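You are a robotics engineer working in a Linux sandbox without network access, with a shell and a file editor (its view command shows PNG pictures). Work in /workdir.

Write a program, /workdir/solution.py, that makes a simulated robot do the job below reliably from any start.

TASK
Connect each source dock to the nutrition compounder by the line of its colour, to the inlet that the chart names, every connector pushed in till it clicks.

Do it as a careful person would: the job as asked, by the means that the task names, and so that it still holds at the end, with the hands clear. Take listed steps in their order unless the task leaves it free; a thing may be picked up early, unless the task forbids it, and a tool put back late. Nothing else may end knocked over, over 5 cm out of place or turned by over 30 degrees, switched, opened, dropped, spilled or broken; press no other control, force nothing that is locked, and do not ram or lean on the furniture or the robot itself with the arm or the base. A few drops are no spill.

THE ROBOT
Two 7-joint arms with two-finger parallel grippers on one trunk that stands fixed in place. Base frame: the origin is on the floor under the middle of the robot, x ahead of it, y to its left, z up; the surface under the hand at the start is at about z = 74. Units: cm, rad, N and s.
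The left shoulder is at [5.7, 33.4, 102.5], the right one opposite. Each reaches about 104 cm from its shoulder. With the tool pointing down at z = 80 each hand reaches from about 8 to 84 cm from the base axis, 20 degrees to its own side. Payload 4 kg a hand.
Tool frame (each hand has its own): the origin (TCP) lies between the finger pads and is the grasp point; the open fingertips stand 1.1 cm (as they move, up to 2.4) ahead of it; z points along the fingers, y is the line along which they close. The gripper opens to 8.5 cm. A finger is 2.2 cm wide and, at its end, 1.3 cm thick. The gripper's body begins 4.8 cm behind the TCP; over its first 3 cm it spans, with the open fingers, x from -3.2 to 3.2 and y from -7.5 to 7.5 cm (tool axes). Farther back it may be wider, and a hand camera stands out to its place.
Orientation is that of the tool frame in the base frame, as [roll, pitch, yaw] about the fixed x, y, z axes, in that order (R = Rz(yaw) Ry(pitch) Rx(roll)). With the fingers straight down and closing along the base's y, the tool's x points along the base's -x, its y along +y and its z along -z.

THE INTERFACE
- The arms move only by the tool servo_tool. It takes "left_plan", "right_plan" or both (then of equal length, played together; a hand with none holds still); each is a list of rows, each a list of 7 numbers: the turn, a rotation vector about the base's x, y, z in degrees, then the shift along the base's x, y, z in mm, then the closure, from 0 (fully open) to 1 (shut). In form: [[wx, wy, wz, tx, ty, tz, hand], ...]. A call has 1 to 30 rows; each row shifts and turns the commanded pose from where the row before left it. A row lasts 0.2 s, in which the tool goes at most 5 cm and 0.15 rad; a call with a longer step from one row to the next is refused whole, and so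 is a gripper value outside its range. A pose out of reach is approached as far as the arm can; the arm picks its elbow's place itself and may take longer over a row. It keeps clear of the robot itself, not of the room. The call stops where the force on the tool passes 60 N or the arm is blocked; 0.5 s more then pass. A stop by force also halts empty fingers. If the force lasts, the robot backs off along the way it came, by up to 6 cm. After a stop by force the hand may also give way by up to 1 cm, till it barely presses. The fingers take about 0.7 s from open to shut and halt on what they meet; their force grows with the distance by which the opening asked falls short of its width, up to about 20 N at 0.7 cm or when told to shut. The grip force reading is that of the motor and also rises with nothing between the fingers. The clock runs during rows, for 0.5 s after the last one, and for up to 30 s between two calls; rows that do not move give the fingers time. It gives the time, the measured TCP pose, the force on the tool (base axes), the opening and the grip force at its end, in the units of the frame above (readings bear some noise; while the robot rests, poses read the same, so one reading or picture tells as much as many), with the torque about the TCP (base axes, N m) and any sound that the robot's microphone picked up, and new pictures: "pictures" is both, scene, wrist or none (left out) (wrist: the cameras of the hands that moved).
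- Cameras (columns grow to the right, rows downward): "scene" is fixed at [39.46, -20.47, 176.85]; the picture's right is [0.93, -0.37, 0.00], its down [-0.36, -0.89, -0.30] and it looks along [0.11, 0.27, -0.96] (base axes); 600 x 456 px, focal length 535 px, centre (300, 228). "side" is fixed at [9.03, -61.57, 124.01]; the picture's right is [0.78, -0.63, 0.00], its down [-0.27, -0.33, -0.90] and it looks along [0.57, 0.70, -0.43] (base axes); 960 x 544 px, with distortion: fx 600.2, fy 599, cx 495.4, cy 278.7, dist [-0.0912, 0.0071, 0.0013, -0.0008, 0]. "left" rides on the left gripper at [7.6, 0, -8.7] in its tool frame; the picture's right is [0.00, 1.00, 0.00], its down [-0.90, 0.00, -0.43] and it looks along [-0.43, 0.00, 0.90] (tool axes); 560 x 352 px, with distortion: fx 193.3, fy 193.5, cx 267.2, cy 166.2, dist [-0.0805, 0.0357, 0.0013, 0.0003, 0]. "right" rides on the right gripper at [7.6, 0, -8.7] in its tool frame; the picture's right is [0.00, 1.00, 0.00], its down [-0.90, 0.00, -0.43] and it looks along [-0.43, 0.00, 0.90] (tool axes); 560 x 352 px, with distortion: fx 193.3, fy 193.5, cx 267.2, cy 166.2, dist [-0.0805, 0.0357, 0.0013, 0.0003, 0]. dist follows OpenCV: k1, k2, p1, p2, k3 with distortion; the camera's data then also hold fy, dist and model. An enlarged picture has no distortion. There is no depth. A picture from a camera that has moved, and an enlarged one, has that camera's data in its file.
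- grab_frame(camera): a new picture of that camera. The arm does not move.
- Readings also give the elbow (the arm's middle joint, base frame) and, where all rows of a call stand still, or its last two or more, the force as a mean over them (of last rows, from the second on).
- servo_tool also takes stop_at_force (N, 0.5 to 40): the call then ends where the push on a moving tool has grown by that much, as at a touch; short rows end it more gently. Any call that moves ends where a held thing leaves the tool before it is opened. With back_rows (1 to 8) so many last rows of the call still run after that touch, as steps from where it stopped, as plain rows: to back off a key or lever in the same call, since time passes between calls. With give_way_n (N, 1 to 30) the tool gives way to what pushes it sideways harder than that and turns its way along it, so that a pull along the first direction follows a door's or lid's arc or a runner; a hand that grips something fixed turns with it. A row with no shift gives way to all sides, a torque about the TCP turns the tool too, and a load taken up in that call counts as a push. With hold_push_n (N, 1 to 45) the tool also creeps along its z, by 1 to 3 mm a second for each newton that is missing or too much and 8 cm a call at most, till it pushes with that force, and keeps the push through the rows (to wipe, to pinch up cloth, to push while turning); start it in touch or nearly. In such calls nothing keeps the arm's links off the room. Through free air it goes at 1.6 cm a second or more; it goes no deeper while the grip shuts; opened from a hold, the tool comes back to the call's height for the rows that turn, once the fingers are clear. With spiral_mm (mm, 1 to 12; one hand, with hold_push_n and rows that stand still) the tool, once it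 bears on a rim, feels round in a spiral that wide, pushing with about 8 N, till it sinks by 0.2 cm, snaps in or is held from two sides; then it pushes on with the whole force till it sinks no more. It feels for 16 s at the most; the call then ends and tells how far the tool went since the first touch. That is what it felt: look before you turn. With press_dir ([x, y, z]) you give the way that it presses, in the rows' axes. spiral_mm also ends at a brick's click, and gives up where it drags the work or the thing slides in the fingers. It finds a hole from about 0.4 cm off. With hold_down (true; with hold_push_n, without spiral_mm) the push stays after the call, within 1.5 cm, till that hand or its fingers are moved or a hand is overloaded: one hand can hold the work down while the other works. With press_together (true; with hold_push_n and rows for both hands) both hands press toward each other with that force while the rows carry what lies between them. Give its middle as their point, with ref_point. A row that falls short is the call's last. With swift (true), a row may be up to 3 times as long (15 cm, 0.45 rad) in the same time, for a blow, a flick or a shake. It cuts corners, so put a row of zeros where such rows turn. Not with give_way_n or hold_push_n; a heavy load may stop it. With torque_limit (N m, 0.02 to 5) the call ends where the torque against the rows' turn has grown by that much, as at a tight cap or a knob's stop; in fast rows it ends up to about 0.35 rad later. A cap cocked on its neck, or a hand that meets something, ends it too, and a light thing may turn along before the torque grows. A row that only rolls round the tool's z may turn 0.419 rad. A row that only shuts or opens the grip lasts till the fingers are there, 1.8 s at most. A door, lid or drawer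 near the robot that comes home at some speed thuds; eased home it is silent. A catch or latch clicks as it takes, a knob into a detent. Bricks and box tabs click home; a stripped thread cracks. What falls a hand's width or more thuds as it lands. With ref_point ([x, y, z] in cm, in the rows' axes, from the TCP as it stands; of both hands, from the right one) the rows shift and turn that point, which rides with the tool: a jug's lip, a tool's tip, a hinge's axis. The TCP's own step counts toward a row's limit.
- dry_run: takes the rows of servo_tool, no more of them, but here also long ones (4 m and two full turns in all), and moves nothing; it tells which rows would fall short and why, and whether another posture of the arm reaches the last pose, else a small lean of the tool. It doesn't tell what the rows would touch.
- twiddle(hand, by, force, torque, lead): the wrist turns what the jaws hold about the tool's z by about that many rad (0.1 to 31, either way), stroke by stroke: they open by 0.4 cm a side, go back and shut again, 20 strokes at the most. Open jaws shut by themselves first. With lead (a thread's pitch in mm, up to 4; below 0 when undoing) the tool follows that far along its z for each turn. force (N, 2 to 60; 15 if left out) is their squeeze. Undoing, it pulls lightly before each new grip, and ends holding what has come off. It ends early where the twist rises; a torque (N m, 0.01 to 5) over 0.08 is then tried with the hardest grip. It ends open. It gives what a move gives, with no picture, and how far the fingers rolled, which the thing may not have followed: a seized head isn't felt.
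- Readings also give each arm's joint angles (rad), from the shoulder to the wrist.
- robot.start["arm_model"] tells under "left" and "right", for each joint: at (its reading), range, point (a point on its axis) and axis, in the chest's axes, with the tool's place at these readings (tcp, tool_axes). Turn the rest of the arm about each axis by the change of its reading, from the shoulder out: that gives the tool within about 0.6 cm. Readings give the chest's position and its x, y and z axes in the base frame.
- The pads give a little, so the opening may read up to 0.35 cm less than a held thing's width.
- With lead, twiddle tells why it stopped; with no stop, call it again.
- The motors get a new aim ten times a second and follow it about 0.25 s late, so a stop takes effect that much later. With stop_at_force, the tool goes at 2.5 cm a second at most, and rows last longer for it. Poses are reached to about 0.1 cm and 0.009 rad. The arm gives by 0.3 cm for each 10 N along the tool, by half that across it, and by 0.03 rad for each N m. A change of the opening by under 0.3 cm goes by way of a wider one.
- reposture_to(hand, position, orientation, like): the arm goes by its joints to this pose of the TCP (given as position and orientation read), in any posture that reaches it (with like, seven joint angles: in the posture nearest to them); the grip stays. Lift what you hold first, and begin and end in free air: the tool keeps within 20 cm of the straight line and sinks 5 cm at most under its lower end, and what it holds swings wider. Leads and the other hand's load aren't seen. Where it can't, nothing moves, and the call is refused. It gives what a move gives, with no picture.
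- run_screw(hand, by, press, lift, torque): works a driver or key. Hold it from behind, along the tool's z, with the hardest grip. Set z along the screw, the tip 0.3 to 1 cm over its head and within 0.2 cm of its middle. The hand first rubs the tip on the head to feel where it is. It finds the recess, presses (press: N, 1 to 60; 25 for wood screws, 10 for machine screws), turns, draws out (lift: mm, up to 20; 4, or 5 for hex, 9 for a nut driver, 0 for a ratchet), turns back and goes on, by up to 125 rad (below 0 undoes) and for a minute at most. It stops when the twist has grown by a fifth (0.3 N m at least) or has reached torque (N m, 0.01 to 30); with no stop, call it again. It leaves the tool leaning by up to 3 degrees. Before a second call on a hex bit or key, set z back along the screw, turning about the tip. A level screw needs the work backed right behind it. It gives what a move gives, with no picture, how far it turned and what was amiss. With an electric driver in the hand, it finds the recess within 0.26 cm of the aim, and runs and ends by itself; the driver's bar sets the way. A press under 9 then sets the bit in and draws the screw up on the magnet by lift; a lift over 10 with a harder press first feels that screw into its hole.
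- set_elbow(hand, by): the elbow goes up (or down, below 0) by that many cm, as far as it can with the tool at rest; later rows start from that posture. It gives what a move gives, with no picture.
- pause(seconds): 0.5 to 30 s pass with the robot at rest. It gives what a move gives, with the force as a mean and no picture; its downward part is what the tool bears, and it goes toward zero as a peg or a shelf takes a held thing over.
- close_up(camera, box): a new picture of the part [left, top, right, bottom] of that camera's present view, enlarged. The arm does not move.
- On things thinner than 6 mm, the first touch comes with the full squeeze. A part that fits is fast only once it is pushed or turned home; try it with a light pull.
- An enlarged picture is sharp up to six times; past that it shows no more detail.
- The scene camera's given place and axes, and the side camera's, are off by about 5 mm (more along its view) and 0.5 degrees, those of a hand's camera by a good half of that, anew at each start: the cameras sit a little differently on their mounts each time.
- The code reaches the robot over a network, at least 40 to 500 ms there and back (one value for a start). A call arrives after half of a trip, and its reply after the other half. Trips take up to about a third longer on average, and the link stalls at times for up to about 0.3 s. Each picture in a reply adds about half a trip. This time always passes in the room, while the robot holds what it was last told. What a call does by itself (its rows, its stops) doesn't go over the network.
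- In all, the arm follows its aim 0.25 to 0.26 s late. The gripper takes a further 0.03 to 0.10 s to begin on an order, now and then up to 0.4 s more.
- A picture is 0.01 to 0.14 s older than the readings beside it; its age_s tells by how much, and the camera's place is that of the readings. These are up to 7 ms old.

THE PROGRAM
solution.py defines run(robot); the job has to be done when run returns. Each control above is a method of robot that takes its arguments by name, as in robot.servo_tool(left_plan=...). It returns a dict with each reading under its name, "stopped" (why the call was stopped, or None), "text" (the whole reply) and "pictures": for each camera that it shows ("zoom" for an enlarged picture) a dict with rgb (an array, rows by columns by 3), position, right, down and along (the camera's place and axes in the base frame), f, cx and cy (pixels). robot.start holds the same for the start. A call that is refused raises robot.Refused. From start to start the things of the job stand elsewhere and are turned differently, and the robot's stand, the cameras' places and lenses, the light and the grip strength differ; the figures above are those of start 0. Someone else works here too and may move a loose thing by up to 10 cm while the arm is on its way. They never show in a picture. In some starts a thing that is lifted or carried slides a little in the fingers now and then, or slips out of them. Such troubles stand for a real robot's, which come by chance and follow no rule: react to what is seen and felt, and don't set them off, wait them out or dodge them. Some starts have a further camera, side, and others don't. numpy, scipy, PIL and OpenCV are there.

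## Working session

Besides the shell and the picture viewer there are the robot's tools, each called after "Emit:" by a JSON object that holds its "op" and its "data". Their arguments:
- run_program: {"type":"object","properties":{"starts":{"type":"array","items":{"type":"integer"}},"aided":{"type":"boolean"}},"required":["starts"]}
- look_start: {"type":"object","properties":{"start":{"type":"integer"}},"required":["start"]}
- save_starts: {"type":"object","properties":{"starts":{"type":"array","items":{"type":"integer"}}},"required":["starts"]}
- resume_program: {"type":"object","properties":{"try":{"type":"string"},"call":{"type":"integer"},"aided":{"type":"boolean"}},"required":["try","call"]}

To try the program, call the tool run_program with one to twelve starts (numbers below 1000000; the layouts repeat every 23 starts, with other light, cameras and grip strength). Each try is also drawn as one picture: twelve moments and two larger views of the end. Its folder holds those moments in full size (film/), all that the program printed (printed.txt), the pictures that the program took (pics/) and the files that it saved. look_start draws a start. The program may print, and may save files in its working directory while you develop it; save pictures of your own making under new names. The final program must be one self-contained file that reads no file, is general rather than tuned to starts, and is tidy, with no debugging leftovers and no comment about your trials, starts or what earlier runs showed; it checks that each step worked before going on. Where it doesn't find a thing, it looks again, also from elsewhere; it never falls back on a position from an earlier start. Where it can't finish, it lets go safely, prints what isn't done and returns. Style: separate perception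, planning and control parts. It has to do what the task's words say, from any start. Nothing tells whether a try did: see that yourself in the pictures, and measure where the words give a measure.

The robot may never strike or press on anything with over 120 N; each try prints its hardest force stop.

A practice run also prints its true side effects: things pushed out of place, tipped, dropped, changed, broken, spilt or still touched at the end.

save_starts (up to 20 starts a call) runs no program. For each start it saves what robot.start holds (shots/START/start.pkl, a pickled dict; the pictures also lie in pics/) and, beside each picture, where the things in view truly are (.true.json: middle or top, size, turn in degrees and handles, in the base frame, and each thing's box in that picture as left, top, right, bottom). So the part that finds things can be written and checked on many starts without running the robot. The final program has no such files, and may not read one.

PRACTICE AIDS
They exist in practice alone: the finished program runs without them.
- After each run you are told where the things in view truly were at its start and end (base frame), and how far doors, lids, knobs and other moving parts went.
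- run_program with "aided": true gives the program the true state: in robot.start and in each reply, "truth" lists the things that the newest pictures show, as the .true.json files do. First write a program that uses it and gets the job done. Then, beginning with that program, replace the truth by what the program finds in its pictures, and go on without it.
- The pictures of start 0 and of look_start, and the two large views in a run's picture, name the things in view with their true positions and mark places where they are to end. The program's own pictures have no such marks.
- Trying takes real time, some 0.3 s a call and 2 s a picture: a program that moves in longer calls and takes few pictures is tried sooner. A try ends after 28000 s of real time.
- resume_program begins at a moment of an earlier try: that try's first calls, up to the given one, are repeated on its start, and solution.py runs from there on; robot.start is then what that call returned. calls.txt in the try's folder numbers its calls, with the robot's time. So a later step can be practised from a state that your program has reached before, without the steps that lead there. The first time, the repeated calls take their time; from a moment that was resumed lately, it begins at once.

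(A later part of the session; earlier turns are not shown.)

```bash
cd /workdir; ls; ls src dev runs 2>/dev/null | head -100; wc -l src/*.py; cat dev/build.sh
```

```text
dev
pics
runs
shots
solution.py
src
start0
dev:
__pycache__
a.txt
b.txt
build.sh
cal0.pkl
cal10.pkl
cal13.pkl
cal14.pkl
cal15.pkl
cal16.pkl
cal18.pkl
cal2.pkl
cal20.pkl
cal3.pkl
cal6.pkl
cal7.pkl
data.py
dd.py
e1.py
ed.py
faults.py
k2.py
kin.py
lg.sh
m.png
m2.png
mont.py
outline.py
scen1.py
sheet.py
sheet0.png
sheet1.png
sheet2.png
sheet3.png
sight.pkl
sol.py
sol_old.py
stop_at_plug.py
t1.py
t10.py
t11.py
t12.py
t13.py
t14.py
t15.py
t16.py
t17.py
t18.py
t19.py
t2.py
t20.py
t21.pkl
t21.py
t22.py
t23.py
t24.py
t25.py
t26.py
t27.py
t28.py
t29.py
t3.py
t30.py
t4.py
t5.py
t6.py
t7.py
t8.py
t9.py
table.py
tail.py
tri.py
truths.py
xlib.py
xlib2.py
xlib3.py

runs:
003_start0
004_start0
005_start0
005_start1
006_start0
007_start0
008_start0
009_start0
010_start13
010_start19
011_start13
011_start19
012_start0
012_start10
012_start13
012_start14
012_start15
012_start16
012_start18
012_start2
012_start20
   87 src/a_head.py
  174 src/b_view.py
  219 src/c_station.py
  196 src/d_lines.py
  403 src/e_planning.py
  163 src/f_control.py
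  397 src/g_job.py
 1639 total
cd /workdir; cat src/[a-z]_*.py > dev/sol.py
if [ "$1" = dev ]; then cat dev/sol.py dev/tail.py > solution.py; fi
if [ "$1" = final ]; then cp dev/sol.py solution.py; fi
```

```bash
cd /workdir; cat src/g_job.py
```

```text
# ---------------------------------------------------------------------------------------------
# The job
# ---------------------------------------------------------------------------------------------

# Poses of the left tool as (x, y, z, tilt, yaw); those of the right one are their mirror images.
LOOKOUTS = ((36, 30, 110, 36, -15), (34, 38, 114, 30, -20), (42, 22, 112, 40, -5))
SURVEYS = ((36, 40, 110, 15, 0), (33, 32, 114, 6, 0), (44, 46, 112, 18, 0))
ASIDE = (30, 60, 110, 15, 30)
# Places of the left camera before the station as (inward, left, height, tilt, yaw, roll).
CHART_VIEW = (-28, 4, 34, 50, 0, 0)
SOCKET_VIEWS = ((-24, 10, 14, 52, 0, 0), (-23, 21, 14, 52, -20, 0), (-23, 2, 13, 62, 18, 0),
                (-24, 10, 15, 55, 0, 25), (-24, 10, 14, 55, 0, -22))
SEAT_VIEW = (-15, 14, 30, 18, 0, 0)
# Changes of place for looking again, and of aim as (left, up) for pushing again.
OTHER_PLACES = ((0, 0, 0), (-2, 3, 2), (-1, -2, 4))
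OTHER_AIMS = ((0, 0), (0, 0), (0, 0.2), (0, -0.2))
TRAVEL_HEIGHT = 30.0
SEATED_GAP = 0.25                      # the catch sits further out than this
CLEAR_CONTRAST = 0.52                  # of a held connector's rims, if it is well seen
MAX_STEPS, MAX_SETBACKS = 70, 9


class Job:
    def __init__(self, robot):
        self.rig = Rig(robot)
        self.arms = {hand: Arm(self.rig, hand) for hand in SIDES}
        self.reaches = {hand: Reach(robot.start, hand) for hand in SIDES}
        self.station = self.planner = None
        self.unsure = False
        self.pops_checked = 0

    def run(self):
        """Does the job and returns what is left undone."""
        chart = self.learn_station()
        self.planner = Planner(self.station, chart, self.reaches)
        setbacks = 0
        for _ in range(MAX_STEPS):
            try:
                if self.unsure or self.popped() or not self.undone():
                    self.inspect()
                if not self.undone():
                    break
                self.do_next_step(SURVEYS[setbacks % len(SURVEYS)])
                setbacks = 0
            except Setback as setback:
                self.recover(setback)
                setbacks += 1
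                if setbacks == MAX_SETBACKS:
                    break
        return self.undone()

    def popped(self):
        """Whether a connector has been heard coming out since the last inspection."""
        return self.rig.times_heard("pop") > self.pops_checked

    def undone(self):
        return [f"the {colour} line is not seated in "
                + ("its dock" if socket == colour else f"inlet {socket + 1}")
                for colour in HUES for socket in self.planner.open_ends(colour)]

    def do_next_step(self, survey):
        self.park(survey)
        views = [view for arm in self.arms.values() for view in arm.look_around()]
        step = self.planner.next_step(find_lines(views, self.station))
        if step is None:
            self.unsure = True
            raise Setback("no line was found that can be taken")
        arm = self.arms[step.hand]
        {Shift: self.shift, Plug: self.plug, Reseat: self.reseat}[type(step)](arm, step)
        self.rise(arm)

    # Getting about

    def park(self, where):
        for arm in self.arms.values():
            self.park_arm(arm, where)

    def park_arm(self, arm, where):
        x, y, z, tilt, yaw = where
        pose = Pose(np.array([x, arm.side * y, z], float), tool_axes(tilt, arm.side * yaw))
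        if apart(pose.position, arm.pose.position) > 1:
            arm.travel(pose)

    def above(self, arm, pose):
        """The pose from which this one is reached, and to which the hand returns."""
        position = pose.position + (TRAVEL_HEIGHT - self.station.locate(pose.position)[2]) * UP
        position = self.station.set_back(position, CLEAR_OF_STATION)
        return self.reaches[arm.hand].eased(Pose(position, pose.axes))

    def approach(self, arm, pose, posture, gap, working_at):
        """Brings a hand down to a pose; the other steps aside if the work is on its half."""
        if min(arm.side * point[1] for point in working_at) < 5:
            self.park_arm(next(other for other in self.arms.values() if other is not arm), ASIDE)
        arm.travel(self.above(arm, pose), posture)
        arm.closure = 1.0 - gap / STROKE
        arm.move(pose, rest=1)

    def rise(self, arm):
        if self.station.locate(arm.pose.position)[2] < TRAVEL_HEIGHT - 3:
            clear = self.reaches[arm.hand].eased(arm.pose.backed(7))
            arm.move(clear, self.above(arm, clear), within=4.0)

    def recover(self, setback):
        """Lowers whatever is held to the table, and lifts the hands clear."""
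        print(f"Setback: {setback}.")
        for arm in self.arms.values():
            with suppress(Setback):
                if arm.holding:
                    over = self.station.set_back(arm.pose.position, -12)
                    arm.move(Pose(over, arm.pose.axes), stop_at_force=TUG_FORCE)
                    height = self.station.locate(over)[2] - PAD_REACH - 1.0
                    arm.move(arm.pose.shifted(-height * UP), stop_at_force=TOUCH_FORCE)
            with suppress(Setback):
                if arm.closure == 1.0:
                    arm.set_gap(CONNECTOR_GAP)
                self.rise(arm)

    def viewpoint(self, arm, view, change=(0, 0, 0)):
        inward, left, height = np.add(view[:3], change)
        tilt, yaw, roll = view[3:]
        axes = tool_axes(tilt, self.station.yaw + arm.side * yaw, arm.side * roll)
        return camera_pose(self.station.point(inward, arm.side * left, height), axes)

    # Learning the station

    def find_station(self):
        for lookout in LOOKOUTS:
            with suppress(Setback):
                self.park(lookout)
                views = [arm.look_at(arm.pose.position, 1) for arm in self.arms.values()]
                if station := find_docks(views):
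                    return station
        raise Setback("the docks were not found")

    def learn_station(self):
        """Finds and measures the station, and returns what its chart says."""
        self.station = self.find_station()
        for change in OTHER_PLACES:
            try:
                return self.study_station(change)
            except Setback as setback:
                self.recover(setback)
        raise Setback("the station could not be made out")

    def study_station(self, change):
        """Measures the sockets and the cameras' mounts, and reads the chart."""
        self.park(SURVEYS[0])
        chart_views, socket_views = [], []
        for arm in self.arms.values():
            chart_view, views = self.picture_station(arm, change)
            chart_views.append(chart_view)
            socket_views += views
        measured = measure_station(socket_views, self.station)
        if measured is None:
            raise Setback("the sockets could not be measured")
        self.station, mounts = measured
        for hand, arm in self.arms.items():
            arm.mount = mounts[hand]
        socket_views = [View(view.picture, view.hand, mounts[view.hand]) for view in socket_views]
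        numerals = inlet_numerals(socket_views, self.station)
        if numerals is None:
            raise Setback("the inlets' numbers could not be read")
        readings = [read_chart(view, self.station, numerals) for view in chart_views]
        charts = [chart for chart in readings if chart]
        if not charts or charts[0] != charts[-1]:
            raise Setback("the chart could not be read")
        return charts[0]

    def picture_station(self, arm, change):
        """One hand's view of the chart and its views of the sockets."""
        station = self.station
        arm.mount = np.zeros(6)
        arm.travel(self.viewpoint(arm, CHART_VIEW, change))
        chart_view = arm.look_at(station.point(23, 0, 16), 2.5)
        labels = chart_labels(chart_view, station)
        if labels:
            chart_view = arm.look_at(labels[2], 4.5)
        socket_views = []
        for view in SOCKET_VIEWS:
            arm.move(self.viewpoint(arm, view, change), rest=2)
            socket_views.append(arm.look_at(station.point(0, arm.side * 9.5, SOCKET_HEIGHT), 1.75))
        arm.move(self.viewpoint(arm, CHART_VIEW, (0, 6, -2)))
        self.park_arm(arm, SURVEYS[0])
        return chart_view, socket_views

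    # Moving lines

    def shift(self, arm, step):
        self.planner.failed_grips.append(step.grip.point)
        grip = self.go_to_grip(arm, step)
        pose = grip.pose(heading_of(-arm.pose.axes[:, 0]))
        if not self.planner.clear_of_station(pose):
            raise Setback(f"there is no room to take the {step.colour} line")
        arm.take(pose, 2 * grip.radius, most_above=0.7)
        self.planner.shifts[step.colour] += 1
        self.planner.misses[step.colour] = 0
        options = {"stop_at_force": TUG_FORCE} if step.anchored else {}
        arm.move(arm.pose.shifted(3 * UP), *step.path[1:4], rest=3, within=3.0, **options)
        arm.move(*step.path[4:], **options)
        arm.set_gap(CONNECTOR_GAP)
        self.planner.failed_grips.clear()

    def go_to_grip(self, arm, step):
        """Brings the hand over the planned grip, and returns it as close looks show it."""
        reach, grip = self.reaches[arm.hand], step.grip
        self.approach(arm, reach.eased(step.path[0].backed(HOVER)), step.posture, grip.gap,
                      [pose.position for pose in step.path])
        if grip.radius == BODY_RADIUS:
            return connector_grip(self.find_connector(arm, step.colour, grip.point)[0])
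        # A tube that hangs from a socket is seen beside its place, except from straight above.
        for within in (6.0, 4.0, 2.5) if step.anchored else (2.5,):
            last, grip = grip, self.find_tube(arm, step.colour, grip.point, within)
            if not step.anchored or apart(grip.point, last.point) < 1.0:
                break
            arm.move(reach.eased(grip.pose(heading_of(-arm.pose.axes[:, 0])).backed(HOVER)), rest=1)
        return grip

    def find_tube(self, arm, colour, expected, within):
        """A grip on the tube near this place, as a close look shows it."""
        lines = find_lines([arm.look_at(expected, 2)], self.station)
        for grip in tube_grips(lines, colour, lambda points: 2 * distances(points, [expected])):
            if apart(grip.point, expected) < within:
                return grip
        raise Setback(f"the {colour} line is no longer where it was")

    def find_connector(self, arm, colour, expected):
        """The connector at this place as a close look shows it, and the lines around it."""
        view = arm.look_at(expected, 2)
        lines = find_lines([view], self.station)
        near = [one for one in lines[colour].connectors if apart(one.middle, expected) < 3]
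        if not near:
            raise Setback(f"the {colour} connector is no longer where it was")
        nearest = min(near, key=lambda one: apart(one.middle, expected))
        return fit_lying(view, colour, nearest), lines

    def plug(self, arm, step):
        self.planner.misses[step.colour] += 1
        self.pick_up(arm, step)
        self.planner.begun.add(step.colour)
        for left, up in OTHER_AIMS:
            hold = self.measure_hold(arm, step)
            if hold is None:
                break
            if self.insert(arm, step, hold, left * self.station.left + up * UP):
                self.planner.misses[step.colour] = 0
                return
        self.put_down(arm, step.colour)
        raise Setback(f"the {step.colour} connector has to be gripped anew")

    def hover_over(self, arm, step):
        hover = self.reaches[arm.hand].eased(grasp_pose(step.connector).backed(HOVER))
        mouth = self.station.sockets[step.socket]
        self.approach(arm, hover, step.posture, CONNECTOR_GAP, [hover.position, mouth])

    def pick_up(self, arm, step):
        self.hover_over(arm, step)
        connector, lines = self.find_connector(arm, step.colour, step.connector.middle)
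        if not self.planner.can_take(lines, step.colour, connector):
            raise Setback(f"there is no room to take the {step.colour} connector")
        arm.take(grasp_pose(connector), 2 * BODY_RADIUS, most_above=0.4)
        lifted = self.reaches[arm.hand].eased(arm.pose.backed(9))
        arm.move(lifted, Pose(self.station.set_back(lifted.position, -14), lifted.axes), within=3.0)

    def measure_hold(self, arm, step):
        """Looks at the held connector where only the table is behind it; None if it sits badly."""
        intended, station = Hold.intended(), self.station
        place = station.point(-13, 0.65 * station.lateral(step.socket), 7.5)
        pose = intended.pose(place, station.yaw)
        arm.move(pose.shifted(max(0, arm.pose.position[2] - pose.position[2]) * UP), pose, rest=1)
        expected = intended.connector(arm.pose)
        view = arm.look_at(expected.middle - 0.5 * expected.axis, 4.5)
        connector = fit_held(view, step.colour, expected)
        hold = Hold.measured(arm.pose, connector)
        return hold if connector.score > CLEAR_CONTRAST and hold.fits_socket() else None

    def insert(self, arm, step, hold, aim):
        """Seats the held connector and lets go; False if it met the rim and is still held."""
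        inward, clicks = self.station.inward, self.rig.times_heard("snap")
        seat = hold.pose(self.station.sockets[step.socket] + aim, self.station.yaw)
        arm.move(seat.shifted(-3 * inward + 2.5 * UP), seat.shifted(-2 * inward), within=0.15)

        def enough(short, resistance):
            return short < -0.2 or resistance > (GRIP_FORCE if short < ENTERED else RIM_FORCE)

        self.unsure = True
        short, _ = arm.push_home(seat, inward, enough)
        if self.rig.times_heard("snap") > clicks:
            self.let_seated(arm, step)
        elif not arm.holding:
            raise Setback(f"the {step.colour} connector slipped out of the fingers")
        elif short < ENTERED:
            self.press(arm, step, max(short, 0.4))
        else:
            self.back_out(arm)
        self.unsure = False
        return step.socket in self.planner.seated

    def press(self, arm, step, gap):
        """Pushes a connector home from behind, where it cannot slide through the fingers."""
        inward, clicks = self.station.inward, self.rig.times_heard("snap")
        seat = Hold.from_behind().pose(self.station.sockets[step.socket], self.station.yaw)
        self.planner.presses[step.socket] += 1
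        for room in (0.55, 1.2):
            arm.set_gap(CONNECTOR_GAP)
            arm.move(seat.shifted(-(gap + room) * inward), within=0.15)
            arm.set_gap(0.0)
            if arm.reading("opening") < BODY_RADIUS:
                break
        arm.check_grip(2 * TUBE_RADIUS)
        short, resistance = arm.push_home(seat, inward, lambda short, resistance:
                                          short < -0.6 or resistance > PRESS_FORCE)
        at_its_stop = resistance > PRESS_FORCE and short < SEATED_GAP
        if self.rig.times_heard("snap") == clicks and not at_its_stop:
            raise Setback(f"the {step.colour} connector did not click")
        self.let_seated(arm, step)

    def let_seated(self, arm, step):
        self.planner.seated.add(step.socket)
        arm.set_gap(CONNECTOR_GAP)

    def reseat(self, arm, step):
        """Presses a connector that stands in its socket, or takes it out if that has not helped."""
        pose = grasp_pose(step.connector)
        self.unsure = True
        self.hover_over(arm, step)
        arm.move(pose.backed(4), within=0.15)
        arm.move(pose, stop_at_force=TOUCH_FORCE)
        gap = self.planner.stuck.pop(step.socket)
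        if self.planner.presses[step.socket] % 3 < 2:
            self.press(arm, step, gap)
        else:
            self.planner.presses[step.socket] += 1
            arm.set_gap(0.0)
            arm.check_grip(2 * BODY_RADIUS)
            self.back_out(arm)
            self.put_down(arm, step.colour)
        self.unsure = False

    def back_out(self, arm):
        out = arm.pose.shifted(-3 * self.station.inward)
        arm.move(out, out.shifted(2.5 * UP))

    def put_down(self, arm, colour):
        place, yaw = self.planner.rest_place(colour)
        pose = Hold.intended().pose(place + 4 * heading_vector(yaw) + 1.5 * UP, yaw)
        arm.move(pose.shifted(7 * UP))
        arm.move(pose, stop_at_force=TOUCH_FORCE)
        arm.set_gap(CONNECTOR_GAP)

    # Checking

    def inspect(self):
        """Looks at every socket; after a pop, the worst one counts as unseated in any case."""
        planner, gaps = self.planner, {}
        self.park(SURVEYS[0])
        for arm in self.arms.values():
            gaps.update(self.measure_gaps(arm))
        most = SEATED_GAP if self.popped() else 2 * SEATED_GAP
        seated = {socket for socket in planner.seated if gaps.get(socket, np.inf) < most}
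        if self.popped() and seated and seated == planner.seated == gaps.keys():
            seated.remove(max(seated, key=gaps.get))
        planner.seated = seated
        planner.stuck = {socket: max(gaps[socket], 0) for socket in gaps.keys() - seated}
        self.unsure, self.pops_checked = False, self.rig.times_heard("pop")

    def measure_gaps(self, arm):
        """How far each connector in a socket on this hand's side stands off from its seat."""
        station, gaps = self.station, {}
        ends = [(socket, colour) for colour in HUES for socket in self.planner.ends[colour]
                if arm.side * station.lateral(socket) > 0]
        for change in OTHER_PLACES:
            pose = self.viewpoint(arm, SEAT_VIEW, change)
            arm.travel(self.above(arm, pose))
            arm.move(pose, rest=2)
            view = arm.look_at(station.point(0, arm.side * SEAT_VIEW[1], SOCKET_HEIGHT), 2.5)
            arm.move(self.above(arm, pose))
            for socket, colour in ends:
                gap = seat_gap(view, station, socket, colour)
                if gap is not None:
                    gaps[socket] = min(gap, gaps.get(socket, gap))
            if all(gaps.get(socket, np.inf) < SEATED_GAP for socket, _ in ends
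                   if socket in self.planner.seated):
                break
        self.park_arm(arm, SURVEYS[0])
        return gaps


def run(robot):
    job = Job(robot)
    try:
        undone = job.run()
    except Setback as setback:
        undone = [f"no line is connected, as {setback}"]
    for item in undone:
        print(f"Not done: {item}.")
    if not undone:
        print("All eight connectors have clicked in.")
```

```bash
cd /workdir; cat src/f_control.py
```

```text
# ---------------------------------------------------------------------------------------------
# Control
# ---------------------------------------------------------------------------------------------

TOUCH_FORCE = 4.0
TUG_FORCE = 6.0                        # below what pulls a seated connector out
RIM_FORCE = 9.0                        # the hardest push on a connector outside its socket,
GRIP_FORCE = 15.0                      # in it,
PRESS_FORCE = 25.0                     # and from behind
ENTERED = 0.8                          # nearer to its seat than this, a connector is in the socket
ARM_STIFFNESS = 30.0                   # N/cm
MAX_ROWS = 30


class Setback(Exception):
    """A step did not work out."""


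class Rig:
    """The robot, its latest readings and the sounds that it has heard."""

    def __init__(self, robot):
        self.robot = robot
        self.readings = dict(robot.start)
        self.sounds = ""

    def call(self, control, **arguments):
        try:
            reply = getattr(self.robot, control)(**arguments)
        except self.robot.Refused as refusal:
            raise Setback(f"{control} was refused: {refusal}") from refusal
        self.readings.update(reply)
        self.sounds += str(reply.get("heard") or "")
        return reply

    def times_heard(self, sound):
        return self.sounds.count(sound)


class Arm:
    """One arm with its gripper and its camera."""

    def __init__(self, rig, hand):
        self.rig, self.hand, self.side = rig, hand, SIDES[hand]
        self.closure = 0.0
        self.mount = np.zeros(6)
        self.first_picture, self.first_pose = rig.readings["pictures"][hand], self.pose

    def reading(self, name):
        return np.array(self.rig.readings[f"{self.hand}_{name}"])

    @property
    def pose(self):
        axes = Rotation.from_euler("xyz", self.reading("orientation")).as_matrix()
        return Pose(self.reading("position"), axes)

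    @property
    def holding(self):
        return self.closure == 1.0 and self.reading("opening") > 0.2

    def row(self, shift=np.zeros(3), turn=np.zeros(3)):
        return [*np.degrees(turn).tolist(), *(10 * shift).tolist(), self.closure]

    def play(self, rows, **options):
        """Runs the rows; returns why they were stopped, or None."""
        for first in range(0, len(rows), MAX_ROWS):
            plan = {f"{self.hand}_plan": rows[first:first + MAX_ROWS]}
            stopped = self.rig.call("servo_tool", **plan, **options)["stopped"]
            if stopped:
                return stopped
        return None

    def rows_through(self, poses):
        rows, stride = [], 2.5 if self.closure == 1.0 else 4.0
        for start, end in zip([self.pose, *poses], poses):
            shift, turn = start.way_to(end)
            count = int(max(np.linalg.norm(shift) / stride, np.linalg.norm(turn) / 0.12)) + 1
            rows += [self.row(shift / count, turn / count)] * count
        return rows

    def move(self, *poses, within=1.0, rest=0, **options):
        """Goes through the poses in straight lines, to end within so many cm of the last."""
        was_holding = self.holding
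        for _ in range(4):
            stopped = self.play(self.rows_through(poses) + [self.row()] * rest, **options)
            if stopped or was_holding != self.holding:
                raise Setback(f"the {self.hand} hand was stopped: {stopped or 'it lost its hold'}")
            poses = poses[-1:]
            shift, turn = self.pose.way_to(poses[0])
            error = max(np.linalg.norm(shift), 10 * np.linalg.norm(turn))
            if error < within:
                return
        if error > within + 0.3:
            raise Setback(f"the {self.hand} hand fell short by {error:.1f} cm")

    def travel(self, pose, posture=EASY_POSTURE):
        """Goes by the joints to a pose high over the table."""
        orientation = Rotation.from_matrix(pose.axes).as_euler("xyz")
        try:
            self.rig.call("reposture_to", hand=self.hand, position=pose.position.tolist(),
                          orientation=orientation.tolist(), like=posture.tolist())
        except Setback:
            self.move(pose, within=3.0)

    def set_gap(self, gap):
        """Opens the fingers to a width; zero shuts them on what is there."""
        self.closure = 1.0 - gap / STROKE
        self.play([self.row()])

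    def take(self, pose, width, most_above):
        """Feels down to a pose on the table and shuts the fingers on a thing of this width."""
        self.move(pose.shifted(1.6 * UP), within=0.12)
        self.play(self.rows_through([pose.shifted(-0.4 * UP)]), stop_at_force=TOUCH_FORCE)
        if self.pose.position[2] > pose.position[2] + most_above:
            raise Setback("a finger came down on something")
        self.set_gap(0.0)
        self.check_grip(width)

    def check_grip(self, width):
        if not width - 0.3 < self.reading("opening") < width + 0.15:
            opening = self.reading("opening")
            self.set_gap(CONNECTOR_GAP)
            raise Setback(f"the fingers shut to {opening:.2f} cm on what should be {width} cm wide")

    def push_home(self, seat, direction, enough):
        """Pushes towards a seat, giving way sideways, till there is a click or till
        enough(short, resistance) holds; then eases off. Returns the last of those two."""
        clicks = self.rig.times_heard("snap")
        for _ in range(30):
            way, turn = self.pose.way_to(seat)
            force = self.reading("ft_force")
            short, resistance = way @ direction, -force @ direction
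            if self.rig.times_heard("snap") > clicks:
                self.play([self.row(0.15 * direction), self.row()])
                break
            if enough(short, resistance) or not self.holding:
                break
            sideways = way + force / ARM_STIFFNESS
            sideways -= sideways @ direction * direction
            advance = 0.3 if short > 1.4 and resistance < 2 else 0.18
            self.play([self.row(sideways + advance * direction, 0.7 * turn)] + [self.row()] * 2)
        push = -self.reading("ft_force") @ direction
        self.play([self.row(-np.clip(push / 22, 0, 0.7) * direction)])
        return short, resistance

    def look(self, box):
        picture = self.rig.call("close_up", camera=self.hand, box=[int(edge) for edge in box])
        return View(picture["pictures"]["zoom"], self.hand, self.mount)

    def look_at(self, point, magnification):
        in_tool = (point - self.pose.position) @ self.pose.axes
        pixel = View(self.first_picture, self.hand).project(self.first_pose.point(in_tool))
        size = np.array(self.first_picture["rgb"].shape[1::-1])
        half = size / magnification / 2
        pixel = np.clip(pixel, half, size - half)
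        return self.look([*pixel - half, *pixel + half])

    def look_around(self):
        """Two overlapping pictures of all that the gripper does not hide."""
        size = np.tile(self.first_picture["rgb"].shape[1::-1], 2)
        return [self.look(size * box) for box in ((0, 0, 0.64, 0.64), (0.36, 0, 1, 0.64))]
```

```bash
cd /workdir; cat src/e_planning.py
```

```text
# ---------------------------------------------------------------------------------------------
# Planning
# ---------------------------------------------------------------------------------------------

EASY_POSTURE = np.array([-0.26, 0.8, -0.8, 1.7, 1.0, 1.1, 1.3])
EASY_SPAN = np.array([0.39, 0.95])     # from shoulder to wrist, in arm lengths
JOINT_MARGIN = 0.1
GRIP_TILT = 18.0
GRIP_BACK = 2.25                       # of the TCP behind a held connector's shoulder
PRESS_BACK = 4.8                       # the same, when it is pushed from behind
HOVER = 11.0                           # from where the hand takes a close look
LANES = (28.0, 51.0)                   # distance from the middle, for inner and outer docks
LANE_END = -41.0                       # where the bend of a laid-out line lies
HANG = 23.5                            # lift that takes a line held at its bend off the table
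TRAIL = 30.0                           # way back while lowering it, so that its ends are dragged
CLEAR_OF_STATION = -20.0


@dataclass
class Pose:
    position: np.ndarray
    axes: np.ndarray

    def shifted(self, shift):
        return Pose(self.position + shift, self.axes)

    def backed(self, distance):
        return self.shifted(-distance * self.axes[:, 2])

    def way_to(self, other):
        """The shift and the rotation vector that lead to another pose."""
        turn = Rotation.from_matrix(other.axes @ self.axes.T)
        return other.position - self.position, turn.as_rotvec()

    def point(self, in_tool):
        return self.position + self.axes @ in_tool


def camera_pose(place, axes):
    """The tool's pose that puts its camera at a place."""
    return Pose(place - axes @ CAMERA_IN_TOOL, axes)


@dataclass
class Hold:
    """How a connector is held: its shoulder in the tool's axes, and the tilt that levels it."""
    shoulder: np.ndarray
    tilt: float

    @classmethod
    def intended(cls):
        axes = tool_axes(GRIP_TILT)
        rise = -axes[2] @ [PAD_HALF_WIDTH, 0, PAD_REACH] - BODY_RADIUS
        return cls(np.array([GRIP_BACK, 0, -rise]) @ axes, GRIP_TILT)

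    @classmethod
    def measured(cls, pose, connector):
        tilt = np.degrees(np.arcsin(connector.axis @ pose.axes[:, 2]))
        return cls((connector.shoulder - pose.position) @ pose.axes, tilt)

    @classmethod
    def from_behind(cls):
        """With the fingers on the tube and against the connector's back."""
        axes = tool_axes(GRIP_TILT)
        return cls(np.array([PRESS_BACK, 0, -1.25]) @ axes, GRIP_TILT)

    def pose(self, shoulder, yaw, pitch=0.0):
        axes = tool_axes(self.tilt + pitch, yaw)
        return Pose(shoulder - axes @ self.shoulder, axes)

    def connector(self, pose):
        return Connector(pose.point(self.shoulder), pose.axes @ tool_axes(self.tilt)[0])

    def fits_socket(self):
        """Whether the fingers stay behind the shoulder, and the hand off the bottles."""
        ahead = tool_axes(self.tilt)[0] @ (self.shoulder - [-PAD_HALF_WIDTH, 0, PAD_REACH])
        return ahead > 0.1 and 8 < self.tilt < 35


def grasp_pose(connector):
    axis = connector.axis
    return Hold.intended().pose(connector.shoulder, heading_of(axis), pitch_of(axis))


class Reach:
    """What one arm can reach, by the model of its joints."""

    def __init__(self, start, hand):
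        self.model = {name: np.array(value) for name, value in start["arm_model"][hand].items()}
        self.chest = Pose(np.array(start["chest position"]), np.array(start["chest axes"]).T)
        self.limits = self.model["range"].T + [[JOINT_MARGIN], [-JOINT_MARGIN]]
        shoulder, elbow, wrist = self.model["point"][[1, 3, 5]]
        self.shoulder = self.chest.point(shoulder)
        self.arm_length = apart(shoulder, elbow) + apart(elbow, wrist)
        self.hand_length = apart(wrist, self.model["tcp"])

    def tool_pose(self, joints):
        model, shift, turn = self.model, self.chest.position, self.chest.axes
        for axis, point, angle in zip(model["axis"], model["point"], joints - model["at"]):
            step = cv2.Rodrigues(axis * angle)[0]
            shift, turn = shift + turn @ (point - step @ point), turn @ step
        return Pose(shift + turn @ model["tcp"], turn @ model["tool_axes"].T)

    def span(self, pose):
        """From the shoulder to the wrist."""
        return pose.backed(self.hand_length).position - self.shoulder

    def posture(self, pose, near):
        """Joint angles for a pose, near to the given ones; None if it is out of reach."""
        if np.linalg.norm(self.span(pose)) > 0.97 * self.arm_length:
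            return None

        def errors(joints):
            tool = self.tool_pose(joints)
            return np.concatenate([5 * (tool.position - pose.position),
                                   100 * (tool.axes - pose.axes).ravel(), joints - near])

        fit = least_squares(errors, near, bounds=self.limits, ftol=1e-3, max_nfev=40)
        return fit.x if np.abs(fit.fun[:12]).max() < 1 else None

    def follow(self, poses):
        """The posture to begin a path in and the least room to a joint's limit on it, or None."""
        joints, room = EASY_POSTURE, np.inf
        for pose in reversed(poses):
            joints = self.posture(pose, joints)
            if joints is None:
                return None
            room = min(room, np.abs(joints - self.limits).min())
        return joints, room

    def eased(self, pose):
        """The pose, moved level till the arm has neither to stretch nor to fold up for it."""
        span = self.span(pose)
        level = span - span[2] * UP
        least, most = np.sqrt(np.maximum((EASY_SPAN * self.arm_length) ** 2 - span[2] ** 2, 0))
        return pose.shifted(np.clip(np.linalg.norm(level), least, most) * unit(level) - level)


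@dataclass
class Grip:
    """A place to take a line from straight above, on its tube or on a connector."""
    point: np.ndarray
    heading: float
    radius: float
    cost: float = 0.0

    @property
    def gap(self):
        return TUBE_GAP if self.radius == TUBE_RADIUS else CONNECTOR_GAP

    def pose(self, near_yaw):
        yaw = near_yaw + wrap(2 * (self.heading - near_yaw)) / 2
        return Pose(self.point + (PAD_REACH - self.radius) * UP, tool_axes(0, yaw))


@dataclass
class Shift:
    """Carrying a line along a path of poses that begins with the grip."""
    colour: str
    hand: str
    posture: np.ndarray
    grip: Grip
    path: list
    anchored: bool = False


@dataclass
class Plug:
    """Taking a connector from the table and seating it."""
    colour: str
    hand: str
    posture: np.ndarray
    connector: Connector
    socket: object


class Reseat(Plug):
    """Seating a connector that stands in its socket without having clicked."""


def nearer_first(point):
    return sorted(SIDES, key=lambda hand: -SIDES[hand] * point[1])


def other_points(lines, colour):
    return np.vstack([line.points for name, line in lines.items() if name != colour])


def crowding(lines, colour, grip):
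    """How far other lines, or other parts of this one, reach into the room for the fingers."""
    axes = np.array([heading_vector(grip.heading), heading_vector(grip.heading + 90)]).T
    own, others = (np.abs((points - grip.point) @ axes)
                   for points in (lines[colour].points, other_points(lines, colour)))
    offsets = np.vstack([others, own[own[:, 1] > 3 * grip.radius + 0.6]])
    room = [PAD_HALF_WIDTH + 0.5, grip.gap / 2 + FINGER_THICKNESS + 0.3]
    return np.sort(np.append((room - offsets).min(1), np.zeros(3)))[-3]


def connector_grip(connector, cost=0.0):
    return Grip(connector.middle, heading_of(connector.axis), BODY_RADIUS, cost)


def tube_grips(lines, colour, wish):
    """Places to grip a tube, cheapest first, by wish and by room for the fingers."""
    line, grips = lines[colour], []
    places = thinned(line.points, 1.0)
    places = places[distances(places, [one.middle for one in line.connectors]) > 4.5]
    for place, cost in zip(places, wish(places) if len(places) else []):
        piece = line.points[apart(line.points, place) < 1.5]
        if len(piece) > 8:
            grip = Grip(piece.mean(0), heading_of(long_axis(piece)), TUBE_RADIUS)
            grips.append(replace(grip, cost=cost + min(35 * crowding(lines, colour, grip), 28)))
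    return sorted(grips, key=lambda grip: grip.cost)


class Planner:
    """Keeps track of the sockets and chooses the next step from where the lines lie."""

    def __init__(self, station, chart, reaches):
        self.station, self.reaches = station, reaches
        inner_first = sorted(HUES, key=lambda colour: abs(station.lateral(colour)))
        self.ends = {colour: (chart[colour], colour) for colour in inner_first}
        self.lanes = {colour: np.sign(station.lateral(colour)) * LANES[rank // 2]
                      for rank, colour in enumerate(inner_first)}
        self.seated = set()
        self.stuck = {}
        self.begun = set()
        self.failed_grips = []
        self.shifts, self.misses, self.presses = Counter(), Counter(), Counter()

    def open_ends(self, colour):
        return [socket for socket in self.ends[colour] if socket not in self.seated]

    def next_step(self, lines):
        return next(filter(None, self.options(lines)), None)

    def options(self, lines):
        """The steps worth trying, best first; None for one that cannot be done."""
        for colour in self.ends:
            for socket in self.stuck.keys() & self.ends[colour]:
                yield self.plan_reseat(colour, socket)
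        loose = [colour for colour in self.ends if len(self.open_ends(colour)) == 2]
        for colour in self.ends:
            if len(self.open_ends(colour)) == 1:
                yield self.plan_plug(colour, lines)
                yield self.plan_tug(colour, lines)
        astray = [colour for colour in loose if not self.in_lane(colour, lines)]
        yield self.plan_lay_out(astray, lines)
        for colour in loose:
            yield self.plan_plug(colour, lines)
            yield self.plan_lay_out([colour], lines)

    def clear_of_station(self, pose):
        """Whether the hand in this pose and above it keeps off the station and its plugs."""
        body = np.vstack([at.position + GRIPPER @ pose.axes.T for at in (pose, pose.backed(HOVER))])
        inward, left, height = self.station.locate(body).T
        front = np.where(height < DOCK_SIZE, 0, SOCKET_LENGTH) - 0.3
        for socket in self.seated:
            front[(np.abs(left - self.station.lateral(socket)) < 1.6) & (height < DOCK_SIZE)] = -6
        return not np.any((inward > front) & (np.abs(left) < self.station.half_width + 0.7))

    def can_take(self, lines, colour, connector):
        return (crowding(lines, colour, connector_grip(connector)) < 0.1
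                and self.clear_of_station(grasp_pose(connector)))

    def lane_yaw(self, lateral):
        """Lines far to the side point outward, which suits the wrist."""
        return self.station.yaw + np.sign(lateral) * np.interp(abs(lateral), LANES, (0, 17))

    def rest_place(self, colour):
        """A free place and heading for a line's end that the line reaches from both its sockets."""
        side, offset = np.sign(self.lanes[colour]), 15 + 3 * (self.shifts[colour] % 2)
        lateral = self.station.lateral(self.ends[colour][0]) + side * offset
        return self.station.point(-22, lateral, 0), self.station.yaw + 25 * side

    def in_lane(self, colour, lines):
        """Whether a loose line lies apart in its lane; less is asked once it has been handled."""
        line, lane = lines[colour], self.lanes[colour]
        if self.shifts[colour] > 4:
            return True
        touching = distances(line.points, other_points(lines, colour)) < 1.0
        if len(line.connectors) < 2 or line.looped or touching.sum() > 3:
            return False
        places = self.station.locate(np.array([one.middle for one in line.connectors]))
        if apart(*places) < 4:
            return False
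        if colour in self.begun:
            return True
        turns = [wrap(heading_of(one.axis) - self.lane_yaw(lane)) for one in line.connectors]
        most_offset, most_turn = (14, 100) if self.shifts[colour] else (7, 35)
        return (places[:, 0].max() < -13 and abs(places[:, 1].mean() - lane) < most_offset
                and np.abs(turns).max() < most_turn)

    def best_grips(self, grips):
        """A few of the grips, apart from each other; those near to a failed one cost more."""
        kept = []
        for grip in grips:
            grip.cost += sum(15 for point in self.failed_grips if apart(point, grip.point) < 3)
        for grip in sorted(grips, key=lambda grip: grip.cost):
            if len(kept) < 8 and all(apart(grip.point, other.point) > 2.5 for other in kept):
                kept.append(grip)
        return kept

    def plan_carry(self, colour, hand, grip, turn, places):
        """Gripping a line and taking it through places, turning it on the first leg; or None."""
        reach, plans = self.reaches[hand], []
        places = [places[0], (places[0] + places[1]) / 2, *places[1:]]
        for yaw in (grip.heading, grip.heading + 180):
            path = [grip.pose(yaw)]
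            for i, place in enumerate(places):
                axes = tool_axes(0, yaw + min(i / 2, 1) * turn)
                path.append(reach.eased(Pose(place + PAD_REACH * UP, axes)))
            way = self.clear_of_station(path[0]) and reach.follow(path)
            if way:
                plans.append((way[1], Shift(colour, hand, way[0], grip, path)))
        return max(plans, key=lambda plan: plan[0])[1] if plans else None

    def lay_out_choices(self, colour, lines):
        """Grips on a line, best at its bend, and places to take it to, as (cost, lateral, grip)."""
        line, lane = lines[colour], self.lanes[colour]
        ends = [one.middle for one in line.connectors]

        def wish(points):
            to_ends = distances(points, ends or [self.station.middle])
            return to_ends.max() - to_ends

        def end_cost(end):
            """A loop that has lasted through a lay-out is drawn out by the end that is freest."""
            stubborn = line.looped and self.shifts[colour]
            return -apart(end.middle, line.points.mean(0)) if stubborn else 19

        grips = [connector_grip(one, end_cost(one)) for one in line.connectors]
        grips = self.best_grips(grips + tube_grips(lines, colour, wish))
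        others = self.station.locate(other_points(lines, colour))
        for lateral in (lane, *np.sign(lane) * np.array([12, 0, -12])):
            crowded = np.sum((others[:, 0] < -18) & (np.abs(others[:, 1] - lateral) < 9)) > 10
            cost = 5 * line.covered + 2 * self.shifts[colour]
            cost += 8 * crowded + abs(lateral - lane) / 3
            yield from ((cost + grip.cost, lateral, grip) for grip in grips)

    def plan_lay_out(self, colours, lines):
        """Lifting one of these loose lines and laying it down in or towards its lane."""
        choices = [(*choice, colour) for colour in colours
                   for choice in self.lay_out_choices(colour, lines)]
        for _, lateral, grip, colour in sorted(choices, key=lambda choice: choice[0]):
            yaw, bend = self.lane_yaw(lateral), self.station.point(LANE_END, lateral, 0)
            middle = 0.2 * grip.point + 0.8 * lines[colour].points.mean(0)
            lifted = self.station.set_back(middle, CLEAR_OF_STATION) + HANG * UP
            descent = [bend + TRAIL * heading_vector(yaw) + HANG * UP, bend + 0.4 * UP]
            turn = wrap(2 * (yaw + 90 - grip.heading)) / 2
            for hand in nearer_first(bend):
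                step = self.plan_carry(colour, hand, grip, turn, [lifted, *descent])
                if step and apart(step.path[-2].position[:2], descent[0][:2]) < 6:
                    return step
        return None

    def plan_tug(self, colour, lines):
        """Bringing the free end of a half connected line to its rest place."""
        free = lines[colour].connectors[:1]
        anchor = next(self.station.sockets[end] for end in self.ends[colour] if end in self.seated)
        place, yaw = self.rest_place(colour)

        def wish(points):
            to_anchor = distances(points, [anchor])
            return distances(points, [free[0].middle]) if free else to_anchor.max() - to_anchor

        grips = tube_grips(lines, colour, wish) + [connector_grip(one, 7) for one in free]
        for grip in self.best_grips(grips):
            outward = free[0].shoulder - grip.point if free else grip.point - anchor
            heading = grip.heading + 180 * (heading_vector(grip.heading) @ outward < 0)
            places = [self.station.set_back(grip.point, -10) + 8 * UP,
                      place + 4 * heading_vector(yaw) + 8 * UP, place + 0.4 * UP]
            for turn, hand in product((wrap(yaw - heading), 0), nearer_first(grip.point)):
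                step = self.plan_carry(colour, hand, grip, turn, places)
                if step:
                    return replace(step, anchored=True)
        return None

    def plan_plug(self, colour, lines):
        """Seating the loose connector nearest to the line's next socket, if it can be taken."""
        socket = self.open_ends(colour)[0]
        mouth = self.station.sockets[socket]
        connectors = lines[colour].connectors[:len(self.open_ends(colour))]
        if not connectors or self.misses[colour] >= 2:
            return None
        connector = min(connectors, key=lambda one: abs((one.middle - mouth) @ self.station.left))
        if not self.can_take(lines, colour, connector):
            return None
        return self.plan_hand(Plug, colour, connector, socket)

    def plan_reseat(self, colour, socket):
        shoulder = self.station.sockets[socket] - self.stuck[socket] * self.station.inward
        return self.plan_hand(Reseat, colour, Connector(shoulder, self.station.inward), socket)

    def plan_hand(self, kind, colour, connector, socket):
        """A step of this kind for the hand that does it with most ease, or None."""
        seat = Connector(self.station.sockets[socket], self.station.inward)
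        halfway = Connector((connector.shoulder + seat.shoulder) / 2, connector.axis + seat.axis)
        path = [grasp_pose(one) for one in (connector, halfway, seat)]
        ways = {hand: reach.follow(path) for hand, reach in self.reaches.items()}
        hand = max(filter(ways.get, ways), key=lambda hand: ways[hand][1], default=None)
        return hand and kind(colour, hand, ways[hand][0], connector, socket)
```

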